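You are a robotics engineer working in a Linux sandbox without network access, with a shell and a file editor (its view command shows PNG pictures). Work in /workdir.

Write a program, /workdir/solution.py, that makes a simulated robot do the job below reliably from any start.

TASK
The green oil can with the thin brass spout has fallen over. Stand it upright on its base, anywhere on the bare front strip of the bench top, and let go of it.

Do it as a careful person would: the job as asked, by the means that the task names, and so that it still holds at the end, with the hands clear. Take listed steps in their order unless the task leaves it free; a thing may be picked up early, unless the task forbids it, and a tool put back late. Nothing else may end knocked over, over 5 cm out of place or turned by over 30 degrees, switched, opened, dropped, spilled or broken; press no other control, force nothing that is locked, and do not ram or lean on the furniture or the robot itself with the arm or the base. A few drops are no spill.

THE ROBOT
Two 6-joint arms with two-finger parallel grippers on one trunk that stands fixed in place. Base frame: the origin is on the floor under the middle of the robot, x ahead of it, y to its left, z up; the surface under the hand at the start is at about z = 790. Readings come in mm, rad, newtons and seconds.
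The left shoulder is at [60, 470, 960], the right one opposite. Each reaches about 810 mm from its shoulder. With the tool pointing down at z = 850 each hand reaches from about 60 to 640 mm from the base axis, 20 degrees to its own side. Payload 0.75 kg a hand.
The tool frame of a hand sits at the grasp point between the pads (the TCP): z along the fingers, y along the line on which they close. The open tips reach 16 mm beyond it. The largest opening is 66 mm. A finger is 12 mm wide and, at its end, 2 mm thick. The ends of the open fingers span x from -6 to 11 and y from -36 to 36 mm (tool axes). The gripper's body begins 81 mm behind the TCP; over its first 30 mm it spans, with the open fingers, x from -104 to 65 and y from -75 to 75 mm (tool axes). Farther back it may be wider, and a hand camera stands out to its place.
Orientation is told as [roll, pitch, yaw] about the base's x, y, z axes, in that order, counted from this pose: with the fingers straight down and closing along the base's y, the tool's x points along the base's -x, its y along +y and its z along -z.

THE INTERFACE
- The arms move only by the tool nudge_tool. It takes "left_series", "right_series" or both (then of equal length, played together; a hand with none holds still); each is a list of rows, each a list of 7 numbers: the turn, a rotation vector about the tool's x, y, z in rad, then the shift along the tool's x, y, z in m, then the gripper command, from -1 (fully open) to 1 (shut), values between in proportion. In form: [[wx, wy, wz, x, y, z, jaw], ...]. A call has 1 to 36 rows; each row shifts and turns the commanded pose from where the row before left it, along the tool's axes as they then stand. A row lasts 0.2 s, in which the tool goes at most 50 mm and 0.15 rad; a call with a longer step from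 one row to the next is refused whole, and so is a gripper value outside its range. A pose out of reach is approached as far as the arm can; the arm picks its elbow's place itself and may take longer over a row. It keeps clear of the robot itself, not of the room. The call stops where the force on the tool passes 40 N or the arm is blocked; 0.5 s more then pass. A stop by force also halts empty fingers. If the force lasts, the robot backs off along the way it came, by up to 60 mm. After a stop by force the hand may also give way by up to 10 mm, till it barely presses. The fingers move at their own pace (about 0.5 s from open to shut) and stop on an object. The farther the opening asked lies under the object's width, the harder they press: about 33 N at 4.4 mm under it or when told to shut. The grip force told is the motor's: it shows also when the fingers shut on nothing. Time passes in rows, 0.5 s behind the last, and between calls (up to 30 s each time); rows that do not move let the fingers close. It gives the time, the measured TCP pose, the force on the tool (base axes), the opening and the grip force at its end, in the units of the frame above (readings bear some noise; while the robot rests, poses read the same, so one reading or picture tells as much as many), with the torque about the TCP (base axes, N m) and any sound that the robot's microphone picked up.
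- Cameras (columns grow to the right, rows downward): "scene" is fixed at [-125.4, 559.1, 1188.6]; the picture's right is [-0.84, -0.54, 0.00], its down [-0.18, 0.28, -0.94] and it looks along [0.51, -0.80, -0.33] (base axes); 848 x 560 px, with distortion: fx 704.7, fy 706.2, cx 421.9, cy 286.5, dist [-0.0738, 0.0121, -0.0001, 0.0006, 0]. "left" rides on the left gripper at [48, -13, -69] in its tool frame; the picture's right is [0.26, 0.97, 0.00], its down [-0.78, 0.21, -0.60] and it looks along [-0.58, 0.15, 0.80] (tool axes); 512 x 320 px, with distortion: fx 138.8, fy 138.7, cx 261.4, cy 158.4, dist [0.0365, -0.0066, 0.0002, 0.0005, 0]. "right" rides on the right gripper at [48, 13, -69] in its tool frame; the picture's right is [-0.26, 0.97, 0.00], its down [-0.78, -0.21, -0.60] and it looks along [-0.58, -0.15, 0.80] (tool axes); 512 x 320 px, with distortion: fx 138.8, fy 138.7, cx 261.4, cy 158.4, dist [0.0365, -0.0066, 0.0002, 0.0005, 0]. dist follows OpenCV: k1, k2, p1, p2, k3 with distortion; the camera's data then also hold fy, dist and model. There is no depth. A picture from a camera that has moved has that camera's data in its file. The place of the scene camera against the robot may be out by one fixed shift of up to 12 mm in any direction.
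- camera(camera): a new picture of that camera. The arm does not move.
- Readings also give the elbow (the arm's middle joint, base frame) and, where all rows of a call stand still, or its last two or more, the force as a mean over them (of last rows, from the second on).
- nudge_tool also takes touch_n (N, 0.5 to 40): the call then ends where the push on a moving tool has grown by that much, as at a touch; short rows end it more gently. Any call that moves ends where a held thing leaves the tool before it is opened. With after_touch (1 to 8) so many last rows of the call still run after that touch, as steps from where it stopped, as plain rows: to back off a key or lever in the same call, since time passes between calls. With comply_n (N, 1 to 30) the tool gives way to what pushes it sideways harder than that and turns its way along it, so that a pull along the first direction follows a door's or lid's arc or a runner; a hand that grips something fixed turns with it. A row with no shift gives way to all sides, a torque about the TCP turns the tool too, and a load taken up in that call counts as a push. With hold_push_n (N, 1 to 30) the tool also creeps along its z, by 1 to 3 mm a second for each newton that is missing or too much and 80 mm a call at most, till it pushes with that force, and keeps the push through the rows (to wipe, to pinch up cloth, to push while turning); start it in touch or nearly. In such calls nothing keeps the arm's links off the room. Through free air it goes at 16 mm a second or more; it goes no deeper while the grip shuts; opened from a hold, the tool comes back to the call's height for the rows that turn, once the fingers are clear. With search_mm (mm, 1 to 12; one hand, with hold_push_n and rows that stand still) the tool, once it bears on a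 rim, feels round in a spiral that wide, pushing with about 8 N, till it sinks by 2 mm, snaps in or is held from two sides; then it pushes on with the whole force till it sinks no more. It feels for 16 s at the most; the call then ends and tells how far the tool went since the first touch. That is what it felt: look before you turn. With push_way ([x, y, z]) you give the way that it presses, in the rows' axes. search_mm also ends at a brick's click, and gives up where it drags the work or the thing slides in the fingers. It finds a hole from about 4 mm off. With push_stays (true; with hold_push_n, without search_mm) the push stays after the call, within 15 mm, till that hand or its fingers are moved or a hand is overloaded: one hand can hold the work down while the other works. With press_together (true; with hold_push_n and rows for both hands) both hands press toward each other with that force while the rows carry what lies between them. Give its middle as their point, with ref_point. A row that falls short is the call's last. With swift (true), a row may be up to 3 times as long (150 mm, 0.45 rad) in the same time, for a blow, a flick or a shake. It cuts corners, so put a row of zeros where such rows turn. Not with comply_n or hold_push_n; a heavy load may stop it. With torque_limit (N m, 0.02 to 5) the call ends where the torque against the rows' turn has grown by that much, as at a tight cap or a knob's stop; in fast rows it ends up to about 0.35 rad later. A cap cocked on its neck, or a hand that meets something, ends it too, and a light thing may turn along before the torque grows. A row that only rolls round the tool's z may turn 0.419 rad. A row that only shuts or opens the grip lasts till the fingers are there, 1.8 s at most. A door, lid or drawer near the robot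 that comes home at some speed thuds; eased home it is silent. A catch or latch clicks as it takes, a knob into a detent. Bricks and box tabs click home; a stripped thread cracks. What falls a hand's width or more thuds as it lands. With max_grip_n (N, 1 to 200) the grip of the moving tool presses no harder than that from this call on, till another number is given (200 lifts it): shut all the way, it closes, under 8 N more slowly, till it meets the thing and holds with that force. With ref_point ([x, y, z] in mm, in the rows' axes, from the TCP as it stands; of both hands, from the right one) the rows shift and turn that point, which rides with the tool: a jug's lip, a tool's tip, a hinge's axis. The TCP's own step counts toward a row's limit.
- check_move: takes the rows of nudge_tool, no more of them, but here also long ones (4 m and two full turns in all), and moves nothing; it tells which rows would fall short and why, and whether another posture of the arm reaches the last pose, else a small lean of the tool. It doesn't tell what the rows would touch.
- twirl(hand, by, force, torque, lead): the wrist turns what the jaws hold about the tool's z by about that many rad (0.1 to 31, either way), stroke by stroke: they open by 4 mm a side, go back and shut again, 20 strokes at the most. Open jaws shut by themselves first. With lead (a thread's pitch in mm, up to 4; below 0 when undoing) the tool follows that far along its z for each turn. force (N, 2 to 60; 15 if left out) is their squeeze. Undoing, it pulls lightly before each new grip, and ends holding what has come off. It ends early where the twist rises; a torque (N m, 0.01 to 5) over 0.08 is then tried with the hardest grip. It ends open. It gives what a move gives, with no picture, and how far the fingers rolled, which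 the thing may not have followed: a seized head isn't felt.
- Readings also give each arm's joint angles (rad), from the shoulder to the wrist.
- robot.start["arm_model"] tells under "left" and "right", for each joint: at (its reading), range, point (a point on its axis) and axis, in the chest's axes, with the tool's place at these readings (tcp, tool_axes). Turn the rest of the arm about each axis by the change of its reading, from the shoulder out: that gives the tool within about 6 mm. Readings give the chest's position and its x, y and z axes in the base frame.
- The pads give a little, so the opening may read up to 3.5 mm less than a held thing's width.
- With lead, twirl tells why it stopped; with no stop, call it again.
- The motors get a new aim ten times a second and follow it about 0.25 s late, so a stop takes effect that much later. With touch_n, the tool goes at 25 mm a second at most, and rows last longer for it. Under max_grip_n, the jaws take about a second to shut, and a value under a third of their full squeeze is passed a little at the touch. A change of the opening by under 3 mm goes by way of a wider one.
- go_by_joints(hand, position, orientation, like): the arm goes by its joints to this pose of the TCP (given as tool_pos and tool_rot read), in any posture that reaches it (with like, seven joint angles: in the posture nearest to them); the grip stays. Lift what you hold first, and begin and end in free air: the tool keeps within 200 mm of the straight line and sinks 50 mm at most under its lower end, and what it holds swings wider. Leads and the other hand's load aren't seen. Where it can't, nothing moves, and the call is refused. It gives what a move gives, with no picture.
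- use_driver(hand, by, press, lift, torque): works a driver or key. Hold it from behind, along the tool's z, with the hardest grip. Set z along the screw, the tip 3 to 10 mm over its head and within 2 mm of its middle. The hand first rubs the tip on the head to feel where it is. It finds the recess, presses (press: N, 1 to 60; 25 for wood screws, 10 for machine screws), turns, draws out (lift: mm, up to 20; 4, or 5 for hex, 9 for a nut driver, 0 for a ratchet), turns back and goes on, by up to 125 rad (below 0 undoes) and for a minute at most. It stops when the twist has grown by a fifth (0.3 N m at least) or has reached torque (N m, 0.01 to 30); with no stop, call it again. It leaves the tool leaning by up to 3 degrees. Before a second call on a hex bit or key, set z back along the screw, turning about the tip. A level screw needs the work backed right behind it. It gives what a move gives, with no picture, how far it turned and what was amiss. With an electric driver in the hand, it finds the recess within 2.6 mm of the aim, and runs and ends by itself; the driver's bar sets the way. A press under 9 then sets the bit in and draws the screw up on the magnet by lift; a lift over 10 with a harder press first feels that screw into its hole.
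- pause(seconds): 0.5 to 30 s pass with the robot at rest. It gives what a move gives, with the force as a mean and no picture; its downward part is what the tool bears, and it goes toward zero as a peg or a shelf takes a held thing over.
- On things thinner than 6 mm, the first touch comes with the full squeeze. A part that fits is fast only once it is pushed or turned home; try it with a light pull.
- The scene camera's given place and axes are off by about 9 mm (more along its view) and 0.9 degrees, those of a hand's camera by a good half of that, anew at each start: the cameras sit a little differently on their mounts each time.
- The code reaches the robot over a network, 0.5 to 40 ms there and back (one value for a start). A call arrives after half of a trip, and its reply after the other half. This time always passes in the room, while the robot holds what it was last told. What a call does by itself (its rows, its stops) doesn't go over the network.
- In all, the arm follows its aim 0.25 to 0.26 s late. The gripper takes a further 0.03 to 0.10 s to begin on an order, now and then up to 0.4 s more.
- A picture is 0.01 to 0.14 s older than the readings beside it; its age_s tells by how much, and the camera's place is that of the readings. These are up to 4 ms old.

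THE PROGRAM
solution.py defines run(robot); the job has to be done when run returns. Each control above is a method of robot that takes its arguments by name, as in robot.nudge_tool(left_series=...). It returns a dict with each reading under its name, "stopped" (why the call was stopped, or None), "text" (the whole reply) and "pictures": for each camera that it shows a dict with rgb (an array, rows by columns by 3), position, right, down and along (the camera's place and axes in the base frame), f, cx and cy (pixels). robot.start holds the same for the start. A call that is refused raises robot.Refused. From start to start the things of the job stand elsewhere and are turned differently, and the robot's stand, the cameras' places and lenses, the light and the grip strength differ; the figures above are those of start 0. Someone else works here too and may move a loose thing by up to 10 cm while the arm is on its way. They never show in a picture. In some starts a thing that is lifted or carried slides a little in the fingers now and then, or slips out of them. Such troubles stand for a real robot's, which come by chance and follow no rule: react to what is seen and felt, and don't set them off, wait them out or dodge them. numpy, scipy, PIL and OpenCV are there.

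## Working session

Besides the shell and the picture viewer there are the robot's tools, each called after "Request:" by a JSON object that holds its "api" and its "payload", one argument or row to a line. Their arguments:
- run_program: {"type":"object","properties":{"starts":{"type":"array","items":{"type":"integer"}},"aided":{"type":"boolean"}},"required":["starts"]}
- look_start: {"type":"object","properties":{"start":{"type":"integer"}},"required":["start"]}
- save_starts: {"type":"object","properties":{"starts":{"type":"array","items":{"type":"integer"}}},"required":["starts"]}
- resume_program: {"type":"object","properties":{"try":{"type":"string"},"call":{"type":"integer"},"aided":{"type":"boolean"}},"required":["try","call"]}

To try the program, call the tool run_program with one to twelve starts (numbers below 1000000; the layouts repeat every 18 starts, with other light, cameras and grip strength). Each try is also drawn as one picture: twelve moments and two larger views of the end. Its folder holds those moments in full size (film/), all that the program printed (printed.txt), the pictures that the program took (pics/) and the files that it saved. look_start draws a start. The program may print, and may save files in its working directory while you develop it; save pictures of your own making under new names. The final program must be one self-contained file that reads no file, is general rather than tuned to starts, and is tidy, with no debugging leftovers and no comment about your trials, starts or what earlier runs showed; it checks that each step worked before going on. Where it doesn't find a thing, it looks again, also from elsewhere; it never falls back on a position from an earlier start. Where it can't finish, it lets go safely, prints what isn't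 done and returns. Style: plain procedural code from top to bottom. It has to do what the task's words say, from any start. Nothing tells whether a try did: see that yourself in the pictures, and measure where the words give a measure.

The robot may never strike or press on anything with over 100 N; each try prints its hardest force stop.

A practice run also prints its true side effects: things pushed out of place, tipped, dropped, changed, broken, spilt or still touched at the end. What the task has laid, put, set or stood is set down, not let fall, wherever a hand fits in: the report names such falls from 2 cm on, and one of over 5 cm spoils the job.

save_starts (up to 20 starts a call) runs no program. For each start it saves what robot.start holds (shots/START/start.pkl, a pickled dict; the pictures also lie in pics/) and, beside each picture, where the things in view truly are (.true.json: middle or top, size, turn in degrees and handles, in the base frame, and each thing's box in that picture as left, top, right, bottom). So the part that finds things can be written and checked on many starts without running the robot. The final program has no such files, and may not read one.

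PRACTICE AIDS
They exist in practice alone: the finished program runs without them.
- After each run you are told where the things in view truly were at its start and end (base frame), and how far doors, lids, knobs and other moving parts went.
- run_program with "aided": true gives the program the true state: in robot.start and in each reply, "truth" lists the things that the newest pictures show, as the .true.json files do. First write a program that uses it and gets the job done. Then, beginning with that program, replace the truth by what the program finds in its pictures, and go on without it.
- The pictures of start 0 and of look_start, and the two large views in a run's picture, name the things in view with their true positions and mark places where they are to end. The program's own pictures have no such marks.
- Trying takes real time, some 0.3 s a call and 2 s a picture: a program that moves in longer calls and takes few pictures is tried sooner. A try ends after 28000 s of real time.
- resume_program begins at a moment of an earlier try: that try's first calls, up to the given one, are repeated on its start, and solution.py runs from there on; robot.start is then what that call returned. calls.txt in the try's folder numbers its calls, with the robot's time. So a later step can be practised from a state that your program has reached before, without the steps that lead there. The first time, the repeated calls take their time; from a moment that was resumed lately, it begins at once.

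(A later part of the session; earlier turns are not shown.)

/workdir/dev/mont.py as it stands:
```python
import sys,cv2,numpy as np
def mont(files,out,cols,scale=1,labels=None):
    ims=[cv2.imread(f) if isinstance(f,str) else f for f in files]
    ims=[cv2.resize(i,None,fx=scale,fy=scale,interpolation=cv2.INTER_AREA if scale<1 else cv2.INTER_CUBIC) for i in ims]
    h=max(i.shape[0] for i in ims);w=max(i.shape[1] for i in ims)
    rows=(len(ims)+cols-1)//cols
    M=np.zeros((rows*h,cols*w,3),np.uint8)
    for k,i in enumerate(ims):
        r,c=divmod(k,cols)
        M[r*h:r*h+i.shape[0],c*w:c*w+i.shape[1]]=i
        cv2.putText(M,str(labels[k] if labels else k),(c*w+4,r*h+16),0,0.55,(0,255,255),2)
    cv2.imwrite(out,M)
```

View /workdir/dev/m_rect.png

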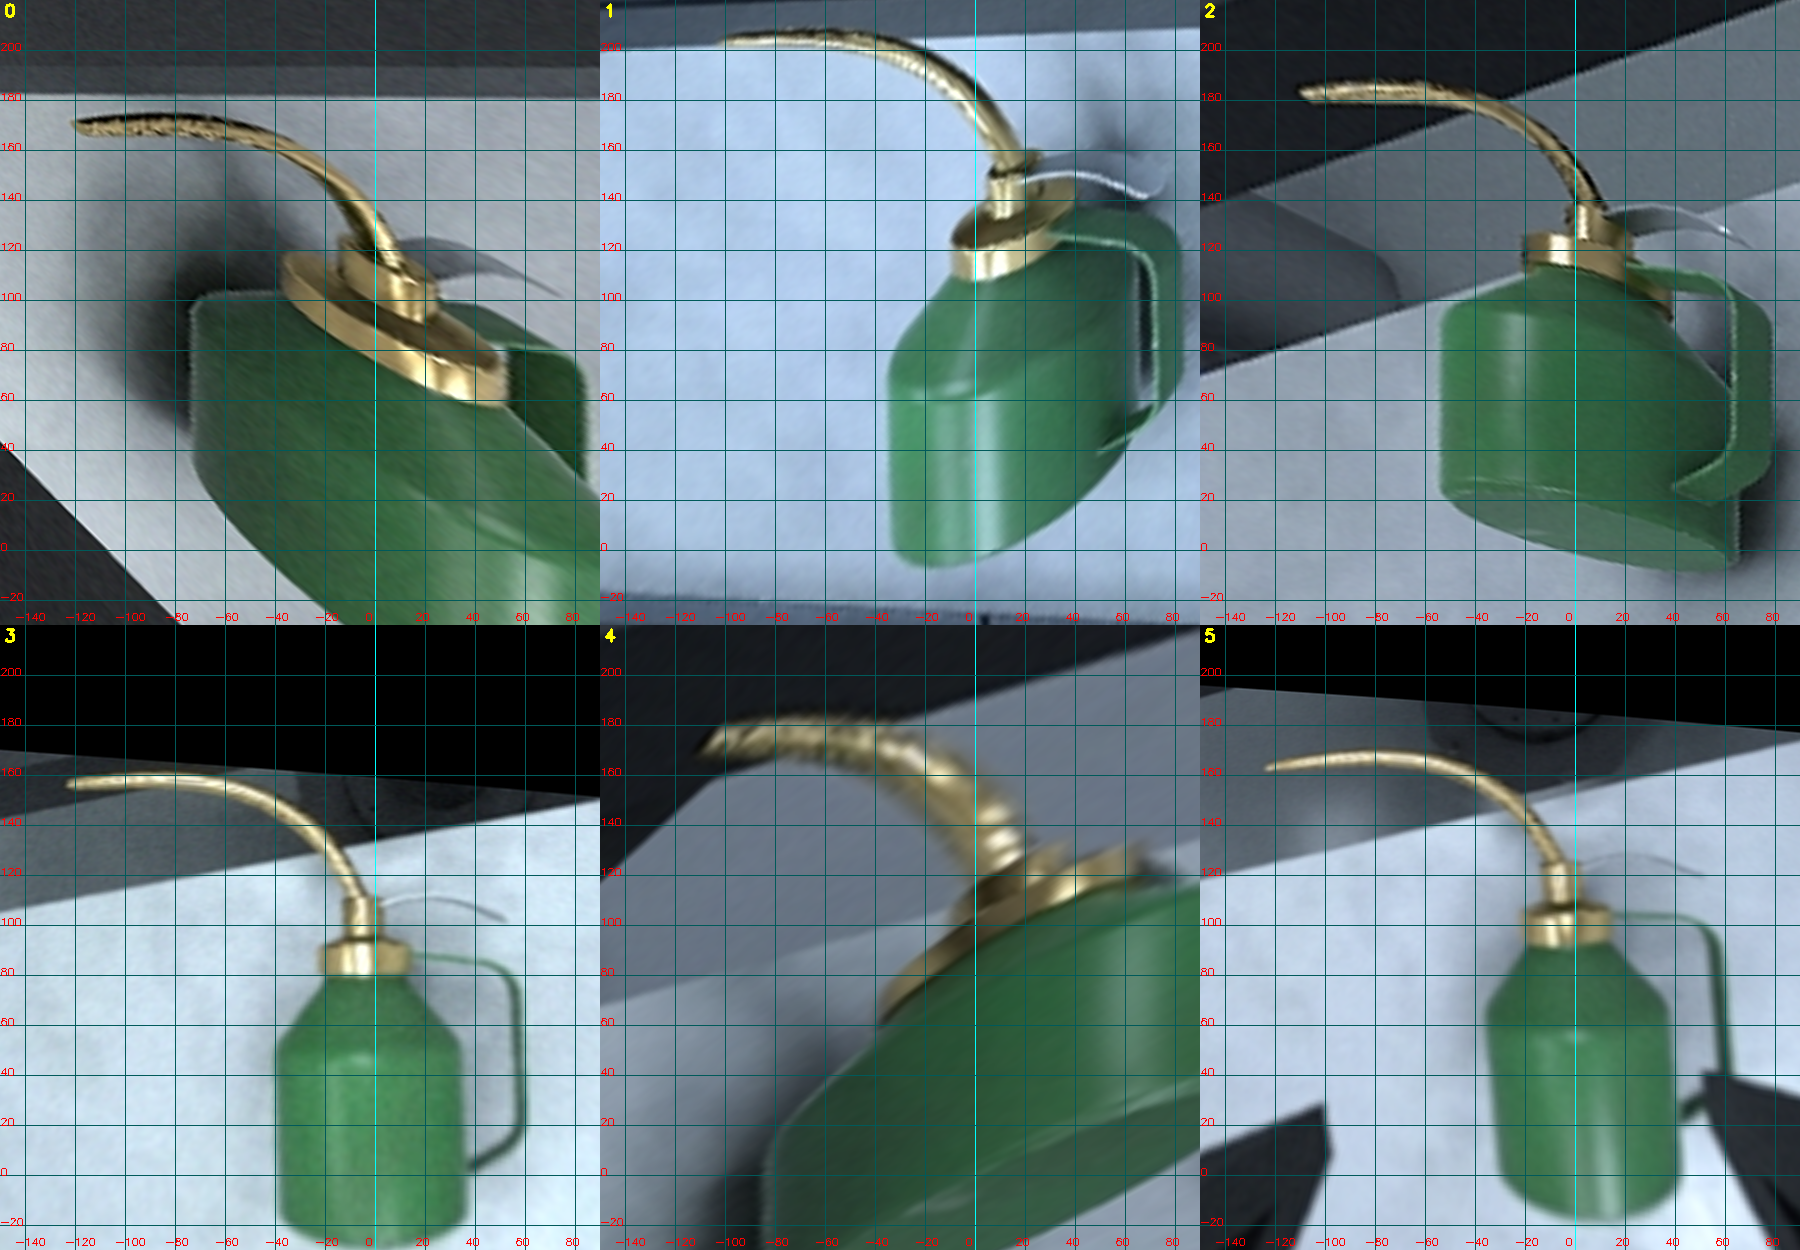

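```bash
cd /workdir; cat > solution.py <<'E'
import numpy as np, pickle, os
from scipy.spatial.transform import Rotation as Rot
R0=np.diag([-1.,1,-1])
def pose(r,h='left'):
    return np.array(r[h+'_tool_pos']),Rot.from_euler('xyz',r[h+'_tool_rot']).as_matrix()@R0
def rows(p0,Ra,p1,Rb,jaw,step=20,ang=0.1):
    w=Rot.from_matrix(Ra.T@Rb).as_rotvec()
    n=int(max(1,np.ceil(np.linalg.norm(p1-p0)/step),np.ceil(np.linalg.norm(w)/ang)))
    out=[];R=Ra
    for i in range(n):
        out.append([*(w/n),*(R.T@(p1-p0)/n/1000),jaw]);R=R@Rot.from_rotvec(w/n).as_matrix()
    return [[float(v) for v in r] for r in out]
def run(robot):
    log=[]
    r=robot.start
    print(os.getcwd(),[m for m in dir(robot) if m[0]!='_'])
    def show(tag,r):
        print(tag,r['t'],r['left_tool_pos'],r['left_tool_rot'],r['left_wrist_force'],r['left_torque'],r['left_grip_width'],r['stopped'],list(r['pictures']))
        log.append((tag,r))
    show('start',r)
    Z=[0,0,0,0,0,0,-1]
    for i in range(3):
        r=robot.nudge_tool(left_series=[Z]);show('zero',r)
    print(r['text']); print(list(r))
    for i in range(3):
        r=robot.nudge_tool(left_series=[[0,0,0,0,0.002,0,-1]]);show('y2',r)
    for i in range(3):
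        r=robot.nudge_tool(left_series=[[0,0,0,0,0,0.002,-1]]);show('z2',r)
    for i in range(3):
        r=robot.nudge_tool(left_series=[[0,0,0,0,0,-0.002,-1]]);show('z-2',r)
    c=robot.check_move(left_series=[[0,0,0,0,0,0.05,-1],[0,1.5,0,0,0,0,-1],[0,0,0,0,0,0.6,-1]]);print(c)
    def Rt(roll,pitch,yaw): return Rot.from_euler('xyz',[roll,pitch,yaw],degrees=True).as_matrix()@R0
    for p1,e in [([330,120,950],(0,0,0)),([350,120,910],(0,0,8)),([330,120,900],(0,-20,8)),([310,110,890],(0,-40,8)),([330,170,910],(-30,-20,8)),([330,60,910],(30,-20,8)),([330,120,920],(0,0,60)),([330,120,920],(0,0,-60)),([330,120,960],(0,0,0))]:
        p,R=pose(r)
        r=robot.nudge_tool(left_series=rows(p,R,np.array(p1,float),Rt(*e),-1)+[Z]);show(str((p1,np.radians(e).round(3))),r)
        r2=robot.camera(camera='left');log.append(('cam',r2))
        r2=robot.camera(camera='scene');log.append(('cam',r2))
    print(r2['text'],list(r2))
    for j in [0,0.5,1,-1]:
        r=robot.nudge_tool(left_series=[[0,0,0,0,0,0,j]]*2);show('jaw',r)
        r2=robot.camera(camera='left');log.append(('cam',r2))
    pickle.dump(log,open('log.pkl','wb'))
E
```

```text
(no output)
```

Request:
{"api": "run_program", "payload": {
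  "starts": [0],
  "aided": true
}}

```text
start 0: the program ran to its end; ended at 35 s after 48 calls; force stops 0; side effects: none; picture: runs/002_start0/film.png
truly, at the start (base frame, mm): oil can middle [292.0, 140.0, 832.0], turned -82.0 degrees; assembly bench front strip top [360.0, -130.0, 790.0], turned -90.0 degrees; marker pen middle [360.0, -90.0, 799.0], turned -90.0 degrees; cap feed button middle [540.0, -195.0, 840.0], slid to -0.0 (shut 0.0, open 4.0); spring feed button middle [540.0, -247.0, 840.0], slid to -0.0 (shut 0.0, open 4.0); test button middle [540.0, -299.0, 840.0], slid to -0.0 (shut 0.0, open 4.0); belt switch middle [603.0, -195.0, 849.0], turned to 0.0 degrees (shut -50.0, open 50.0); reset button middle [540.0, -351.0, 840.0], slid to -0.0 (shut 0.0, open 4.0); air valve middle [603.0, -259.0, 849.0], turned to 90.0 degrees (shut 0.0, open 90.0); main switch middle [603.0, -323.0, 849.0], turned to 90.0 degrees (shut 0.0, open 90.0); emergency stop middle [598.0, -403.0, 862.0], slid to 0.0 (shut 0.0, open 8.0); wide-bore cylinder body middle [547.0, -502.0, 806.0], turned -90.0 degrees; tester guard lid middle [724.0, -320.0, 849.0], turned to -0.0 degrees (shut 0.0, open 100.0); fallen cylinder cap middle [667.0, 238.0, 795.0], turned -70.0 degrees; wide-bore cylinder body middle [603.0, -501.0, 806.0], turned 51.0 degrees; narrow-bore cylinder body middle [546.0, -564.0, 806.0], turned -43.0 degrees
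truly, at the end (base frame, mm): oil can middle [292.0, 140.0, 832.0], turned -82.0 degrees; assembly bench front strip top [360.0, -130.0, 790.0], turned -90.0 degrees; marker pen middle [360.0, -90.0, 799.0], turned -90.0 degrees; cap feed button middle [540.0, -195.0, 840.0], slid to -0.0 (shut 0.0, open 4.0); spring feed button middle [540.0, -247.0, 840.0], slid to -0.0 (shut 0.0, open 4.0); test button middle [540.0, -299.0, 840.0], slid to -0.0 (shut 0.0, open 4.0); belt switch middle [603.0, -195.0, 849.0], turned to 0.0 degrees (shut -50.0, open 50.0); reset button middle [540.0, -351.0, 840.0], slid to -0.0 (shut 0.0, open 4.0); air valve middle [603.0, -259.0, 849.0], turned to 90.0 degrees (shut 0.0, open 90.0); main switch middle [603.0, -323.0, 849.0], turned to 90.0 degrees (shut 0.0, open 90.0); emergency stop middle [598.0, -403.0, 862.0], slid to 0.0 (shut 0.0, open 8.0); fallen cylinder cap middle [667.0, 238.0, 795.0], turned -70.0 degrees; wide-bore cylinder body middle [547.0, -502.0, 806.0], turned -90.0 degrees; tester guard lid middle [724.0, -320.0, 849.0], turned to -0.0 degrees (shut 0.0, open 100.0); wide-bore cylinder body middle [603.0, -501.0, 806.0], turned 51.0 degrees; narrow-bore cylinder body middle [546.0, -564.0, 806.0], turned -43.0 degrees
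truly, parts that move: cap feed button slides from 0 (shut) to 4 (open) mm: -0 at the start, -0 to -0 on the way, -0 at the end; spring feed button slides from 0 (shut) to 4 (open) mm: -0 at the start, -0 to -0 on the way, -0 at the end; test button slides from 0 (shut) to 4 (open) mm: -0 at the start, -0 to -0 on the way, -0 at the end; belt switch turns from -50 (shut) to 50 (open) degrees: 0 at the start, 0 to 0 on the way, 0 at the end; reset button slides from 0 (shut) to 4 (open) mm: -0 at the start, -0 to -0 on the way, -0 at the end; air valve turns from 0 (shut) to 90 (open) degrees: 90 at the start, 90 to 90 on the way, 90 at the end; main switch turns from 0 (shut) to 90 (open) degrees: 90 at the start, 90 to 90 on the way, 90 at the end; emergency stop slides from 0 (shut) to 8 (open) mm: 0 at the start, 0 to 0 on the way, 0 at the end
ide-bore cylinder body', 'centre': [547.0, -502.0, 806.0], 'size': [40.0, 40.0, 25.0], 'yaw': -90.0, 'tilt': 0, 'foot_top_z': [794.0, 819.0]}, {'name': 'tester guard lid', 'centre': [724.0, -320.0, 849.0], 'handles': [[698.0, -320.0, 888.0]], 'moves': 'turns', 'axis': [0.0, 1.0, 0.0], 'pivot': [781.0, -320.0, 858.0], 'now': -0.0, 'shut_open': [0.0, 100.0]}, {'name': 'wide-bore cylinder body', 'centre': [603.0, -501.0, 806.0], 'size': [40.0, 40.0, 25.0], 'yaw': 51.0, 'tilt': 0, 'foot_top_z': [794.0, 819.0]}, {'name': 'narrow-bore cylinder body', 'centre': [546.0, -564.0, 806.0], 'size': [40.0, 40.0, 25.0], 'yaw': -43.0, 'tilt': 0, 'foot_top_z': [794.0, 819.0]}], 'pictures': {}}
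([330, 120, 950], array([0., 0., 0.])) 9.8 [332.0, 119.0, 958.5] [-0.007, -0.007, -0.002] [6.4, -6.5, 4.5] [0.22, 0.32, -0.02] 66.0 None []
([350, 120, 910], array([0.  , 0.  , 0.14])) 11.2 [348.8, 118.6, 918.5] [-0.021, -0.014, 0.138] [0.7, -2.6, 5.3] [0.27, 0.23, 0.02] 66.0 None []
([330, 120, 900], array([ 0.   , -0.349,  0.14 ])) 12.7 [330.7, 123.0, 884.0] [0.035, -0.328, 0.131] [9.2, -14.3, -2.5] [0.29, 0.18, 0.17] 66.0 None []
([310, 110, 890], array([ 0.   , -0.698,  0.14 ])) 14.3 [310.2, 108.3, 895.9] [-0.021, -0.707, 0.152] [4.7, -9.6, -2.9] [-0.31, 0.17, -0.16] 66.0 None []
([330, 170, 910], array([-0.524, -0.349,  0.14 ])) 16.4 [328.4, 169.2, 908.0] [-0.515, -0.342, 0.132] [7.9, -10.9, -3.2] [0.3, 0.25, -0.07] 66.0 None []
([330, 60, 910], array([ 0.524, -0.349,  0.14 ])) 19.4 [331.5, 62.0, 919.7] [0.503, -0.359, 0.153] [-10.0, 23.6, -2.3] [-0.38, 0.0, -0.12] 66.0 None []
([330, 120, 920], array([0.   , 0.   , 1.047])) 22.2 [329.6, 118.5, 907.2] [0.024, -0.018, 1.039] [10.8, -15.3, -1.1] [0.34, 0.14, -0.09] 66.0 None []
([330, 120, 920], array([ 0.   ,  0.   , -1.047])) 27.1 [329.8, 121.3, 917.7] [-0.004, 0.0, -1.035] [6.4, -6.6, -5.1] [-0.3, -0.07, 0.06] 66.0 None []
([330, 120, 960], array([0., 0., 0.])) 30.1 [329.4, 122.0, 956.7] [0.002, 0.005, -0.006] [1.0, -1.6, -7.7] [-0.22, -0.27, -0.06] 66.0 None []
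taken ['stopped', 'text', 'taken', 'truth', 'pictures']
jaw 31.2 [329.6, 122.2, 959.4] [0.005, 0.004, -0.005] [1.2, -0.1, -7.7] [-0.36, -0.15, -0.01] 33.0 None []
jaw 32.4 [329.9, 121.6, 960.3] [0.004, 0.002, -0.005] [0.5, 0.6, -7.5] [-0.35, -0.11, 0.0] 16.0 None []
jaw 33.5 [329.7, 121.3, 960.7] [0.002, 0.003, -0.005] [3.6, -4.5, -4.3] [-0.1, -0.17, 0.04] 0.0 None []
jaw 34.8 [330.0, 121.5, 961.1] [0.003, 0.0, -0.005] [3.6, -5.3, -4.8] [-0.15, 0.04, 0.02] 65.8 None []
```

```bash
cd /workdir; ls runs/002_start0 runs/002_start0/pics | head -60; cut -c1-900 runs/002_start0/printed.txt | head -45; head -5 runs/002_start0/calls.txt | cut -c1-300
```

```text
runs/002_start0:
calls.txt
film
film.png
log.pkl
pics
printed.txt
solution.py

runs/002_start0/pics:
000_left.json
000_left.png
000_right.json
000_right.png
000_scene.json
000_scene.png
016_left.json
016_left.png
017_scene.json
017_scene.png
019_left.json
019_left.png
020_scene.json
020_scene.png
022_left.json
022_left.png
023_scene.json
023_scene.png
025_left.json
025_left.png
026_scene.json
026_scene.png
028_left.json
028_left.png
029_scene.json
029_scene.png
031_left.json
031_left.png
032_scene.json
032_scene.png
034_left.json
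034_left.png
035_scene.json
035_scene.png
037_left.json
037_left.png
038_scene.json
038_scene.png
040_left.json
040_left.png
041_scene.json
041_scene.png
043_left.json
043_left.png
045_left.json
045_left.png
047_left.json
047_left.png
049_left.json
049_left.png
/workdir/runs/002_start0 ['Refused', 'start']
start 0.0 [333.3, 118.0, 987.5] [0.008, 0.007, -0.004] [-0.2, 0.1, -0.1] [0.01, 0.06, 0.0] 66.0 None ['scene', 'right', 'left']
zero 0.8 [333.5, 117.7, 987.4] [0.007, 0.005, -0.004] [4.9, -7.1, 3.4] [0.33, 0.15, -0.01] 66.0 None []
zero 1.5 [333.5, 117.8, 987.3] [0.007, 0.005, -0.004] [3.1, -6.6, 3.6] [0.34, 0.11, -0.02] 66.0 None []
zero 2.2 [333.5, 117.8, 987.2] [0.007, 0.005, -0.004] [4.4, -6.1, 4.3] [0.3, 0.12, 0.02] 66.0 None []
t: 2.2
left_tool_pos: [333.5, 117.8, 987.2]
left_tool_rot: [0.007, 0.005, -0.004]
left_wrist_force: [4.4, -6.1, 4.3]
left_mean force: [4.47, -5.71, 3.45]
left_torque: [0.3, 0.12, 0.02]
left_grip_width: 66.0
left_finger_force: 0.1
left_joint angles: [0.909, 0.318, 0.0, 1.384, 0.0, 1.449, 0.906]
left_elbow: [152.0, 351.0, 1226.0]
right_tool_pos: [368.5, -197.3, 988.0]
right_tool_rot: [-0.008, 0.009, 0.0]
right_wrist_force: [-2.9, -2.4, -2.9]
right_mean force: [-2.57, -2.62, -2.12]
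right_torque: [0.27, -0.21, 0.03]
right_grip_width: 66.0
right_finger_force: 0.1
right_joint angles: [0.724, 0.206, 0.0, 1.546, 0.0, 1.405, 0.723]
right_elbow: [149.0, -391.0, 1242.1]
left joints allow a turn about the tool's z of: [3.84, -2.094]
chest position: [0.0, -0.0, 959.9]
chest axes: [[1.0, 0.0, 0.0], [0.0, 1.0, 0.0], [0.0, 0.0, 1.0]]
['stopped', 'text', 't', 'left_tool_pos', 'left_tool_rot', 'left_wrist_force', 'left_mean force', 'left_torque', 'left_grip_width', 'left_finger_force', 'left_joint angles', 'left_elbow', 'right_tool_pos', 'right_tool_rot', 'right_wrist_force', 'right_mean force', 'right_torque', 'right_grip_width', 'right_finger_force', 'right_joint angles', 'right_elbow', "left joints allow a turn about the tool's z of", 'chest position', 'chest axes', 'truth', 'pictures']
y2 2.9 [333.3, 118.9, 985.7] [0.009, 0.007, -0.004] [6.1, -10.5, 3.5] [0.32, 0.14, 0.04] 66.0 None []
y2 3.6 [333.6, 120.4, 984.1] [0.012, 0.011, -0.003] [7.3, -10.8, 2.6] [0.2, 0.05, 0.01] 66.0 None []
y2 4.4 [333.8, 122.4, 981.7] [0.018, 0.014, -0.003] [9.4, -13.8, 2.9] [0.35, 0.17, 0.0] 66.0 None []
z2 5.1 [333.7, 123.1, 979.8] [0.018, 0.014, -0.003] [8.9, -13.5, 3.1] [0.32, 0.14, 0.04] 66.0 None []
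z2 5.8 [333.6, 123.4, 978.0] [0.018, 0.014, -0.003] [9.8, -12.9, 3.1] [0.33, 0.13, -0.03] 66.0 None []
z2 6.5 [333.9, 123.0, 977.4] [0.014, 0.012, -0.003] [9.2, -11.0, 3.5] [0.34, 0.14, -0.05] 66.0 None []
z-2 7.2 [333.6, 123.1, 976.7] [0.016, 0.012, -0.003] [6.0, -8.8, -0.6] [-0.1, -0.21, -0.02] 66.0 None []
z-2 7.9 [332.9, 124.2, 976.9] [0.019, 0.016, -0.003] [1.6, -2.2, -4.4] [-0.21, -0.31, 0.01] 66.0 None []
z-2 8.6 [332.9, 124.2, 978.4] [0.021, 0.017, -0.003] [-2.0, 2.6, -7.5] [-0.22, -0.26, -0.03] 66.0 None []
{'stopped': None, 'text': 'left hand would fall short: row 2, 3 (row 2: joint 5 at its end (1 is at the shoulder); short by 1.0 mm and 0.419 rad; no clear posture reaches the last pose from here; it does with the tool turned by [0.0, -0.524, 0.0] rad about the base axes)', 'left hand would fall short': 'row 2, 3 (row 2: joint 5 at its end (1 is at the shoulder); short by 1.0 mm and 0.419 rad; no clear posture reaches the last pose from here; it does with the tool turned by [0.0, -0.524, 0.0] rad about the base axes)', 'truth': [{'name': 'oil can', 'centre': [292.0, 140.0, 832.0], 'size': [186.0, 78.0, 186.0], 'yaw': -82.0, 'tilt': 91, 'foot_top_z': [777.0, 886.0], 'handles': [[337.0, 55.0, 818.0]]}, {'name': 'assembly bench front strip', 'top': [360.0, -130.0, 790.0], 'size': [1340.0, 250.0], 'yaw': -90.0}, {'name': 'marker pen', 'centre': [360.0, -90.0, 799.0], 'size': [135.0, 20.0, 18.
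([330, 120, 950], array([0., 0., 0.])) 9.8 [332.0, 119.0, 958.5] [-0.007, -0.007, -0.002] [6.4, -6.5, 4.5] [0.22, 0.32, -0.02] 66.0 None []
([350, 120, 910], array([0.  , 0.  , 0.14])) 11.2 [348.8, 118.6, 918.5] [-0.021, -0.014, 0.138] [0.7, -2.6, 5.3] [0.27, 0.23, 0.02] 66.0 None []
([330, 120, 900], array([ 0.   , -0.349,  0.14 ])) 12.7 [330.7, 123.0, 884.0] [0.035, -0.328, 0.131] [9.2, -14.3, -2.5] [0.29, 0.18, 0.17] 66.0 None []
([310, 110, 890], array([ 0.   , -0.698,  0.14 ])) 14.3 [310.2, 108.3, 895.9] [-0.021, -0.707, 0.152] [4.7, -9.6, -2.9] [-0.31, 0.17, -0.16] 66.0 None []
([330, 170, 910], array([-0.524, -0.349,  0.14 ])) 16.4 [328.4, 169.2, 908.0] [-0.515, -0.342, 0.132] [7.9, -10.9, -3.2] [0.3, 0.25, -0.07] 66.0 None []
([330, 60, 910], array([ 0.524, -0.349,  0.14 ])) 19.4 [331.5, 62.0, 919.7] [0.503, -0.359, 0.153] [-10.0, 23.6, -2.3] [-0.38, 0.0, -0.12] 66.0 None []
([330, 120, 920], array([0.   , 0.   , 1.047])) 22.2 [329.6, 118.5, 907.2] [0.024, -0.018, 1.039] [10.8, -15.3, -1.1] [0.34, 0.14, -0.09] 66.0 None []
1 0.8 s nudge_tool
2 1.5 s nudge_tool
3 2.2 s nudge_tool
4 2.9 s nudge_tool
5 3.6 s nudge_tool
```

View /workdir/runs/002_start0/film.png

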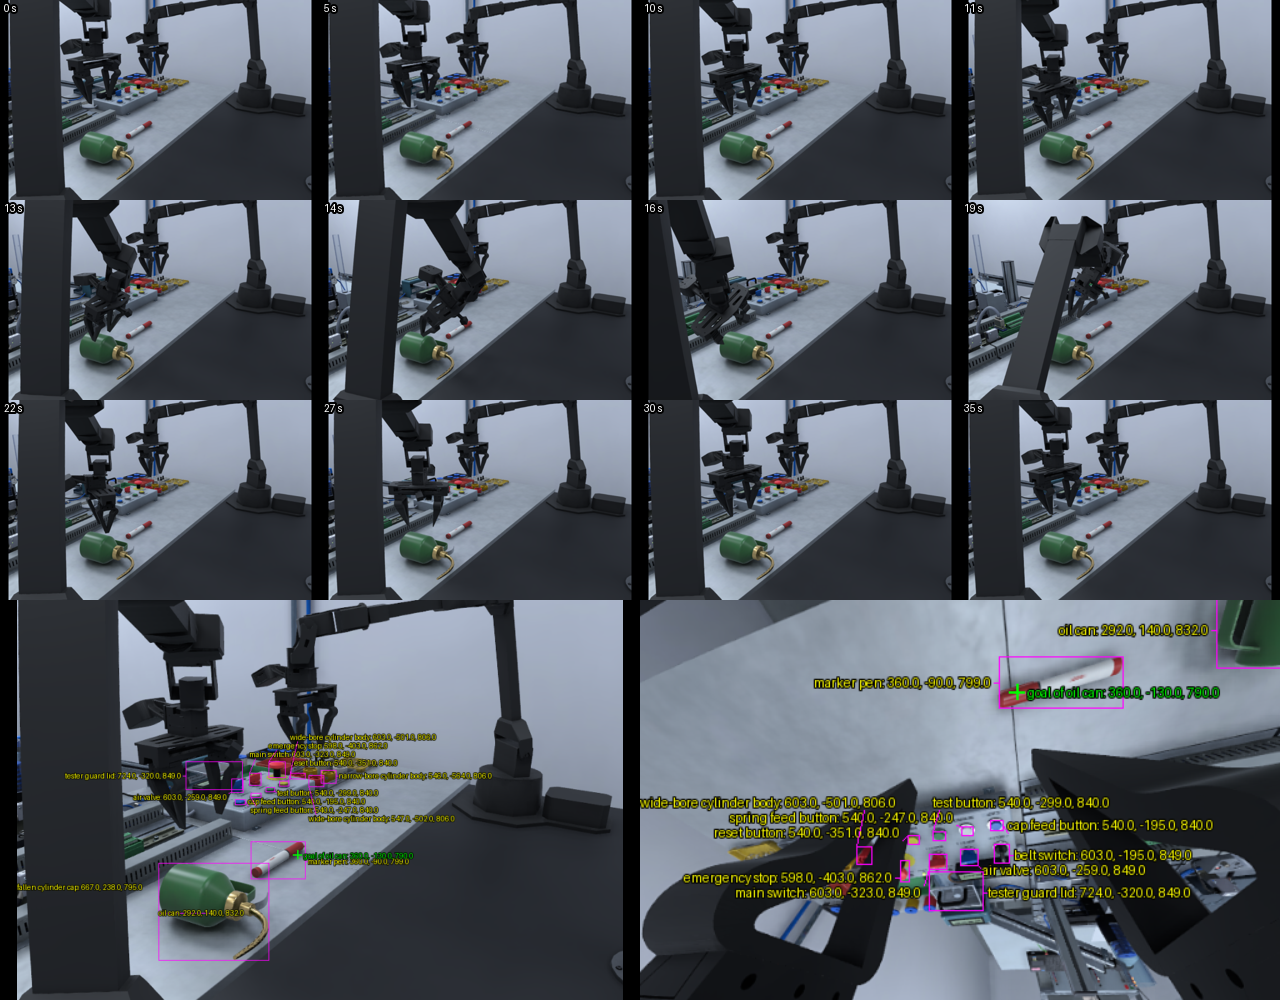

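```bash
cd /workdir/dev; python3 -c "
from mont import *
n=[16,19,22,25,28,31,34,37,40,43,45,47]
mont([f'../runs/002_start0/pics/{k:03d}_left.png' for k in n],'m.png',3,1.2,n)
"
```

```text
(no output)
```

View /workdir/dev/m.png

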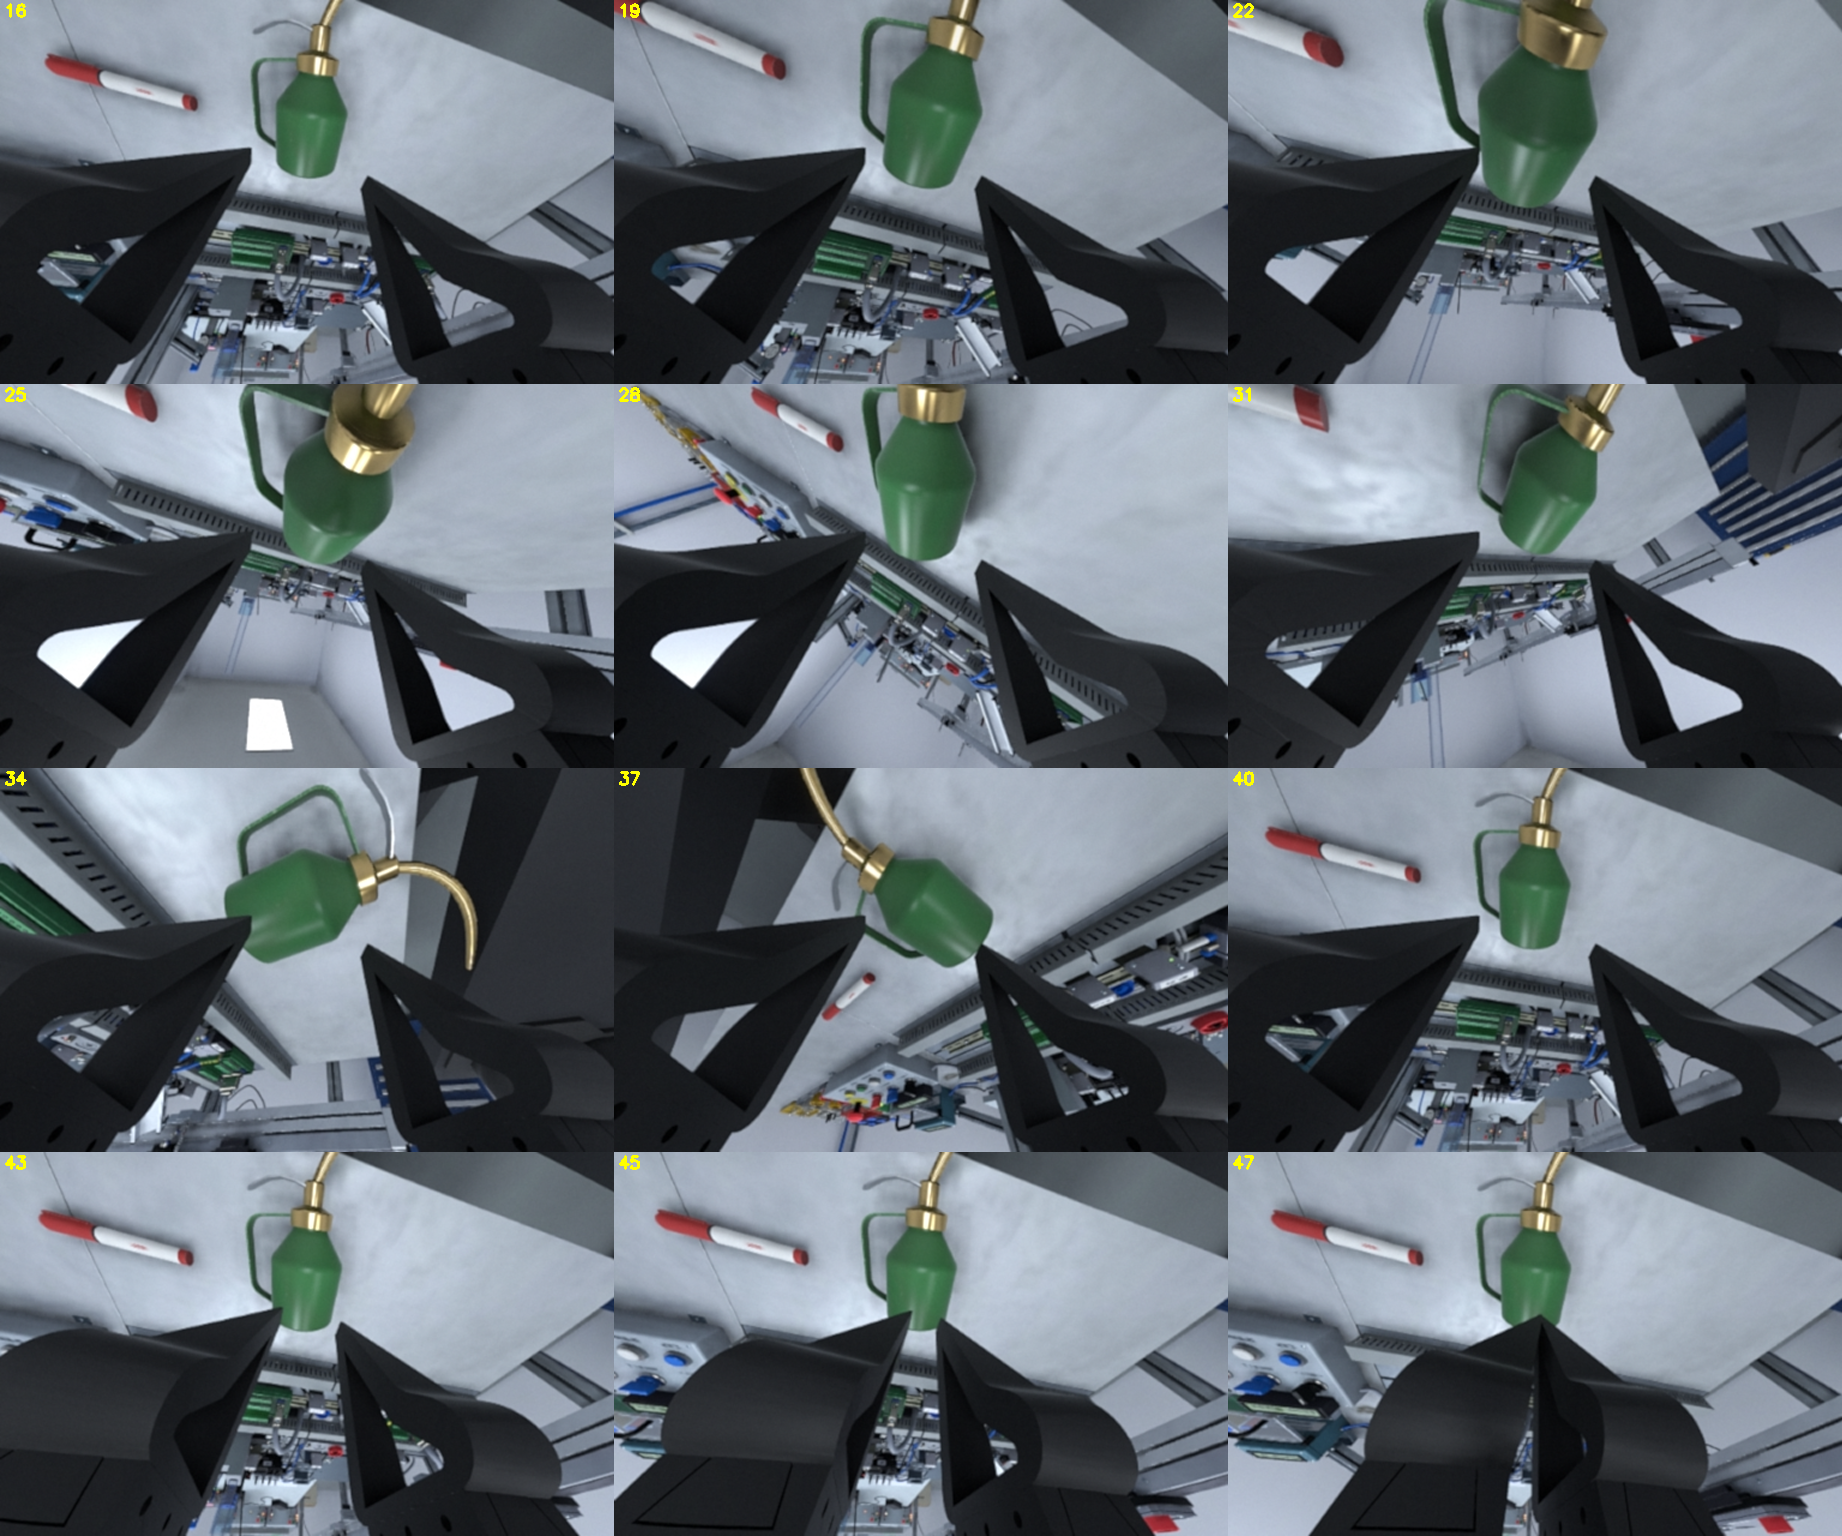

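```bash
cd /workdir; cat > solution.py <<'E'
import numpy as np, pickle, os
from scipy.spatial.transform import Rotation as Rot
R0=np.diag([-1.,1,-1])
def pose(r,h='left'):
    return np.array(r[h+'_tool_pos']),Rot.from_euler('xyz',r[h+'_tool_rot']).as_matrix()@R0
def run(robot):
    log=[]
    r=robot.start
    p,R=pose(r)
    def go(tag,rows,**k):
        nonlocal p,R
        q0,Q0=pose(log[-1][1]) if log else pose(robot.start)
        for w in rows:
            p=p+R@np.array(w[3:6])*1000;R=R@Rot.from_rotvec(w[:3]).as_matrix()
            q0=q0+Q0@np.array(w[3:6])*1000;Q0=Q0@Rot.from_rotvec(w[:3]).as_matrix()
        r=robot.nudge_tool(left_series=rows,**k);r.pop('truth',None)
        q,Q=pose(r)
        print(f"{tag:8s}",r['t'],'persist',(q-p).round(1),np.degrees(Rot.from_matrix(Q@R.T).as_rotvec()).round(1),'restart',(q-q0).round(1),r['left_wrist_force'],r['stopped'])
        log.append((tag,r,p,R))
    Z=[0,0,0,0,0,0,-1]
    def S(x,y,z,n=1): return [[0,0,0,x/1000/n,y/1000/n,z/1000/n,-1]]*n
    for k in range(2):
        go('down',S(0,0,40,2));go('z',[Z]);go('z',[Z]);go('z10',[Z]*10)
        go('up',S(0,0,-40,2));go('z',[Z]);go('z',[Z]);go('z10',[Z]*10)
    for k in range(4): go('down',S(0,0,15))
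    for k in range(4): go('up',S(0,0,-15))
    go('slowdn',S(0,0,40,10));go('slowup',S(0,0,-40,10))
    go('dn+z',S(0,0,40,2)+[Z]*5);go('up+z',S(0,0,-40,2)+[Z]*5)
    for d in [(40,0,0),(-40,0,0),(0,40,0),(0,-40,0)]:
        go(str(d),S(*d,2));go('z',[Z]);go('z10',[Z]*10)
    r=robot.pause(seconds=5);print((pose(r)[0]-p).round(1))
    go('rot',[[0,0.1,0,0,0,0,-1]]*4);go('z',[Z]);go('z10',[Z]*10)
    go('rot',[[0,-0.1,0,0,0,0,-1]]*4);go('z',[Z]);go('z10',[Z]*10)
    pickle.dump(log,open('log.pkl','wb'))
E
```

```text
(no output)
```

Request:
{"api": "run_program", "payload": {
  "starts": [0],
  "aided": true
}}

```text
start 0: the program ran to its end; ended at 66 s after 47 calls; force stops 0; side effects: none; picture: runs/003_start0/film.png
truly, at the start (base frame, mm): oil can middle [292.0, 140.0, 832.0], turned -82.0 degrees; assembly bench front strip top [360.0, -130.0, 790.0], turned -90.0 degrees; marker pen middle [360.0, -90.0, 799.0], turned -90.0 degrees; cap feed button middle [540.0, -195.0, 840.0], slid to -0.0 (shut 0.0, open 4.0); spring feed button middle [540.0, -247.0, 840.0], slid to -0.0 (shut 0.0, open 4.0); test button middle [540.0, -299.0, 840.0], slid to -0.0 (shut 0.0, open 4.0); belt switch middle [603.0, -195.0, 849.0], turned to 0.0 degrees (shut -50.0, open 50.0); reset button middle [540.0, -351.0, 840.0], slid to -0.0 (shut 0.0, open 4.0); air valve middle [603.0, -259.0, 849.0], turned to 90.0 degrees (shut 0.0, open 90.0); main switch middle [603.0, -323.0, 849.0], turned to 90.0 degrees (shut 0.0, open 90.0); emergency stop middle [598.0, -403.0, 862.0], slid to 0.0 (shut 0.0, open 8.0); wide-bore cylinder body middle [547.0, -502.0, 806.0], turned -90.0 degrees; tester guard lid middle [724.0, -320.0, 849.0], turned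 to -0.0 degrees (shut 0.0, open 100.0); fallen cylinder cap middle [667.0, 238.0, 795.0], turned -70.0 degrees; wide-bore cylinder body middle [603.0, -501.0, 806.0], turned 51.0 degrees; narrow-bore cylinder body middle [546.0, -564.0, 806.0], turned -43.0 degrees
truly, at the end (base frame, mm): oil can middle [292.0, 140.0, 832.0], turned -82.0 degrees; assembly bench front strip top [360.0, -130.0, 790.0], turned -90.0 degrees; marker pen middle [360.0, -90.0, 799.0], turned -90.0 degrees; cap feed button middle [540.0, -195.0, 840.0], slid to -0.0 (shut 0.0, open 4.0); spring feed button middle [540.0, -247.0, 840.0], slid to -0.0 (shut 0.0, open 4.0); test button middle [540.0, -299.0, 840.0], slid to -0.0 (shut 0.0, open 4.0); belt switch middle [603.0, -195.0, 849.0], turned to 0.0 degrees (shut -50.0, open 50.0); reset button middle [540.0, -351.0, 840.0], slid to -0.0 (shut 0.0, open 4.0); air valve middle [603.0, -259.0, 849.0], turned to 90.0 degrees (shut 0.0, open 90.0); main switch middle [603.0, -323.0, 849.0], turned to 90.0 degrees (shut 0.0, open 90.0); emergency stop middle [598.0, -403.0, 862.0], slid to 0.0 (shut 0.0, open 8.0); wide-bore cylinder body middle [547.0, -502.0, 806.0], turned -90.0 degrees; fallen cylinder cap middle [667.0, 238.0, 795.0], turned -70.0 degrees; tester guard lid middle [724.0, -320.0, 849.0], turned to -0.0 degrees (shut 0.0, open 100.0); wide-bore cylinder body middle [603.0, -501.0, 806.0], turned 51.0 degrees; narrow-bore cylinder body middle [546.0, -564.0, 806.0], turned -43.0 degrees
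truly, parts that move: cap feed button slides from 0 (shut) to 4 (open) mm: -0 at the start, -0 to -0 on the way, -0 at the end; spring feed button slides from 0 (shut) to 4 (open) mm: -0 at the start, -0 to -0 on the way, -0 at the end; test button slides from 0 (shut) to 4 (open) mm: -0 at the start, -0 to -0 on the way, -0 at the end; belt switch turns from -50 (shut) to 50 (open) degrees: 0 at the start, 0 to 0 on the way, 0 at the end; reset button slides from 0 (shut) to 4 (open) mm: -0 at the start, -0 to -0 on the way, -0 at the end; air valve turns from 0 (shut) to 90 (open) degrees: 90 at the start, 90 to 90 on the way, 90 at the end; main switch turns from 0 (shut) to 90 (open) degrees: 90 at the start, 90 to 90 on the way, 90 at the end; emergency stop slides from 0 (shut) to 8 (open) mm: 0 at the start, 0 to 0 on the way, 0 at the end
-13.4] [1.1 0.9 0.1] restart [-0.1  0.1 -4.2] [-0.2, -1.3, -7.0] None
up       25.2 persist [ -0.6   0.7 -14.5] [ 1.3  1.  -0. ] restart [-0.3  0.2 -1.1] [1.2, -1.8, -7.9] None
slowdn   27.8 persist [ 1.  -0.8  3.2] [-0.3 -0.1  0.1] restart [ 2.3 -2.4 17.7] [3.0, -5.9, 4.6] None
slowup   30.3 persist [ -0.3   0.6 -12.8] [ 1.1  0.9 -0. ] restart [ -1.2   1.2 -16. ] [0.9, -1.1, -8.0] None
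dn+z     32.2 persist [ 0.8 -0.3  2.3] [-0.3 -0.1  0.1] restart [ 1.7 -1.7 15.1] [3.5, -4.5, 4.0] None
up+z     34.1 persist [ -0.6   0.6 -13.1] [1.1 0.9 0.1] restart [ -1.3   0.7 -15.4] [-0.1, -2.3, -7.4] None
(40, 0, 0) 35.0 persist [ 2.8 -0.5 -8.3] [0.9 0.6 0. ] restart [ 3.4 -1.   4.2] [10.7, -15.3, 1.7] None
z        35.8 persist [ 2.3 -0.3 -8.7] [0.9 0.6 0. ] restart [-0.5  0.2 -0.4] [11.6, -15.3, 2.3] None
z10      38.3 persist [ 2.  -0.2 -8.6] [0.9 0.6 0. ] restart [-0.3  0.1  0.1] [10.7, -14.6, 1.0] None
(-40, 0, 0) 39.2 persist [-2.8  1.1  4.2] [-0.6 -0.4  0. ] restart [-4.8  1.2 13.2] [-10.6, 12.6, -3.9] None
z        39.9 persist [-2.1  0.9  4.3] [-0.6 -0.4  0. ] restart [ 0.7 -0.2  0.1] [-9.6, 10.2, -4.4] None
z10      42.4 persist [-1.8  0.8  4.4] [-0.6 -0.4  0. ] restart [ 0.3 -0.1  0.1] [-7.4, 9.2, -3.1] None
(0, 40, 0) 43.3 persist [-0.7 -2.  -7.7] [ 0.7  0.8 -0. ] restart [  1.1  -2.8 -11.7] [10.4, -13.5, 2.4] None
z        44.0 persist [-1.2 -1.3 -7.7] [ 0.7  0.8 -0. ] restart [-0.5  0.7  0. ] [10.4, -13.8, 2.2] None
z10      46.6 persist [-1.3 -1.  -7.6] [ 0.7  0.8 -0. ] restart [-0.1  0.3  0.1] [9.5, -12.3, 0.2] None
(0, -40, 0) 47.5 persist [-0.4  3.   4.2] [-0.6 -0.3  0.1] restart [ 0.9  4.  12.3] [-9.1, 12.7, -5.6] None
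z        48.2 persist [-0.6  2.1  4.4] [-0.6 -0.4  0.1] restart [-0.2 -0.9  0.2] [-8.8, 12.9, -4.3] None
z10      50.7 persist [-0.5  1.8  4.6] [-0.6 -0.4  0.1] restart [ 0.1 -0.3  0.2] [-7.6, 11.0, -3.1] None
[-0.6  0.9  4.8]
rot      57.6 persist [-0.7  0.1  3.8] [-0.4 -0.7 -0.1] restart [-0.2 -1.7 -0.8] [-13.4, 13.0, -5.3] None
z        58.3 persist [-0.5  0.2  3.4] [-0.2 -0.4 -0.2] restart [ 0.2  0.1 -0.4] [-11.8, 10.6, -3.0] None
z10      60.9 persist [-0.3  0.2  3.4] [-0.2 -0.4 -0.2] restart [0.2 0.  0. ] [-9.5, 8.4, -2.4] None
rot      62.3 persist [ 1.6  0.1 -9.6] [1.1 1.2 0. ] restart [  1.9  -0.1 -13. ] [12.7, -15.0, 2.1] None
z        63.0 persist [ 1.7  0.2 -9.1] [1.  0.8 0. ] restart [0.1 0.1 0.5] [12.7, -15.1, 1.8] None
z10      65.5 persist [ 1.4  0.4 -9.1] [1.  0.8 0. ] restart [-0.3  0.2  0. ] [12.0, -12.9, 0.8] None
```

```bash
cd /workdir; cat $(ls -d runs/* | tail -1)/printed.txt | head -32
```

```text
down     1.0 persist [ 0.8 -0.7  8.5] [-0.7 -0.6  0. ] restart [ 0.8 -0.7  8.5] [1.0, -0.5, 5.8] None
z        1.7 persist [ 0.6 -0.7  7.9] [-0.7 -0.6  0. ] restart [-0.2  0.  -0.6] [0.4, -0.4, 4.9] None
z        2.4 persist [ 0.6 -0.7  7.7] [-0.6 -0.6  0. ] restart [ 0.   0.  -0.2] [0.8, -0.3, 5.3] None
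z10      4.9 persist [ 0.8 -0.2  7. ] [-0.6 -0.5  0. ] restart [ 0.2  0.5 -0.7] [-1.0, -0.3, 3.9] None
up       5.8 persist [-0.2  0.7 -7.8] [0.6 0.5 0.1] restart [ -0.6   0.5 -14.8] [-2.3, 2.5, -7.0] None
z        6.6 persist [ 0.   0.5 -7. ] [0.6 0.5 0.1] restart [ 0.2 -0.2  0.8] [-1.4, 3.9, -6.4] None
z        7.3 persist [ 0.   0.4 -6.8] [0.6 0.5 0.1] restart [ 0.  -0.1  0.2] [-1.8, 2.3, -6.0] None
z10      9.8 persist [ 0.2  0.2 -5.9] [0.6 0.4 0.1] restart [ 0.2 -0.2  0.9] [-0.7, 0.6, -4.2] None
down     10.7 persist [ 0.9 -0.9  8.6] [-0.7 -0.6  0.1] restart [ 1.  -1.5 14.5] [0.7, -1.5, 4.4] None
z        11.4 persist [ 1.  -0.8  7.9] [-0.7 -0.6  0.1] restart [ 0.1  0.1 -0.7] [1.8, -0.7, 5.9] None
z        12.1 persist [ 1.  -0.7  7.7] [-0.7 -0.5  0.1] restart [ 0.   0.1 -0.2] [0.2, -0.4, 5.4] None
z10      14.7 persist [ 1.  -0.7  7.1] [-0.7 -0.5  0.1] restart [ 0.   0.  -0.6] [1.4, -0.8, 5.0] None
up       15.6 persist [-0.2  0.7 -9.1] [ 0.7  0.6 -0. ] restart [ -0.8   0.9 -16.2] [-1.6, 3.7, -7.1] None
z        16.3 persist [-0.4  0.6 -8.2] [ 0.7  0.6 -0. ] restart [-0.2 -0.1  0.9] [-1.4, 2.0, -6.2] None
z        17.0 persist [-0.3  0.5 -7.9] [ 0.6  0.5 -0. ] restart [ 0.1 -0.1  0.3] [-1.1, 1.4, -6.1] None
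z10      19.5 persist [-0.2  0.2 -7.2] [0.5 0.5 0.1] restart [ 0.1 -0.3  0.7] [-0.2, 0.7, -4.6] None
down     20.2 persist [ 0.8 -0.8  0.4] [ 0.1 -0.  -0. ] restart [ 1.1 -1.2  7.6] [5.5, -7.7, 2.8] None
down     20.9 persist [ 0.8 -1.1  4.9] [-0.5 -0.3  0. ] restart [ 0.  -0.3  4.5] [2.3, -3.5, 4.7] None
down     21.7 persist [ 0.8 -0.8  7.5] [-0.7 -0.6  0.1] restart [-0.1  0.5  2.6] [1.5, -1.0, 5.4] None
down     22.4 persist [ 1.2 -1.4  7.3] [-0.7 -0.6  0.1] restart [ 0.2 -0.4 -0.2] [1.6, -0.3, 4.3] None
up       23.1 persist [-0.8  1.2 -3.7] [0.2 0.2 0.2] restart [ -1.8   2.4 -11. ] [-5.8, 6.7, -5.7] None
up       23.8 persist [-0.5  0.9 -9.2] [0.6 0.5 0.1] restart [ 0.3 -0.3 -5.5] [-3.4, 3.4, -6.6] None
up       24.5 persist [ -0.5   0.8 -13.4] [1.1 0.9 0.1] restart [-0.1  0.1 -4.2] [-0.2, -1.3, -7.0] None
up       25.2 persist [ -0.6   0.7 -14.5] [ 1.3  1.  -0. ] restart [-0.3  0.2 -1.1] [1.2, -1.8, -7.9] None
slowdn   27.8 persist [ 1.  -0.8  3.2] [-0.3 -0.1  0.1] restart [ 2.3 -2.4 17.7] [3.0, -5.9, 4.6] None
slowup   30.3 persist [ -0.3   0.6 -12.8] [ 1.1  0.9 -0. ] restart [ -1.2   1.2 -16. ] [0.9, -1.1, -8.0] None
dn+z     32.2 persist [ 0.8 -0.3  2.3] [-0.3 -0.1  0.1] restart [ 1.7 -1.7 15.1] [3.5, -4.5, 4.0] None
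up+z     34.1 persist [ -0.6   0.6 -13.1] [1.1 0.9 0.1] restart [ -1.3   0.7 -15.4] [-0.1, -2.3, -7.4] None
(40, 0, 0) 35.0 persist [ 2.8 -0.5 -8.3] [0.9 0.6 0. ] restart [ 3.4 -1.   4.2] [10.7, -15.3, 1.7] None
z        35.8 persist [ 2.3 -0.3 -8.7] [0.9 0.6 0. ] restart [-0.5  0.2 -0.4] [11.6, -15.3, 2.3] None
z10      38.3 persist [ 2.  -0.2 -8.6] [0.9 0.6 0. ] restart [-0.3  0.1  0.1] [10.7, -14.6, 1.0] None
(-40, 0, 0) 39.2 persist [-2.8  1.1  4.2] [-0.6 -0.4  0. ] restart [-4.8  1.2 13.2] [-10.6, 12.6, -3.9] None
```

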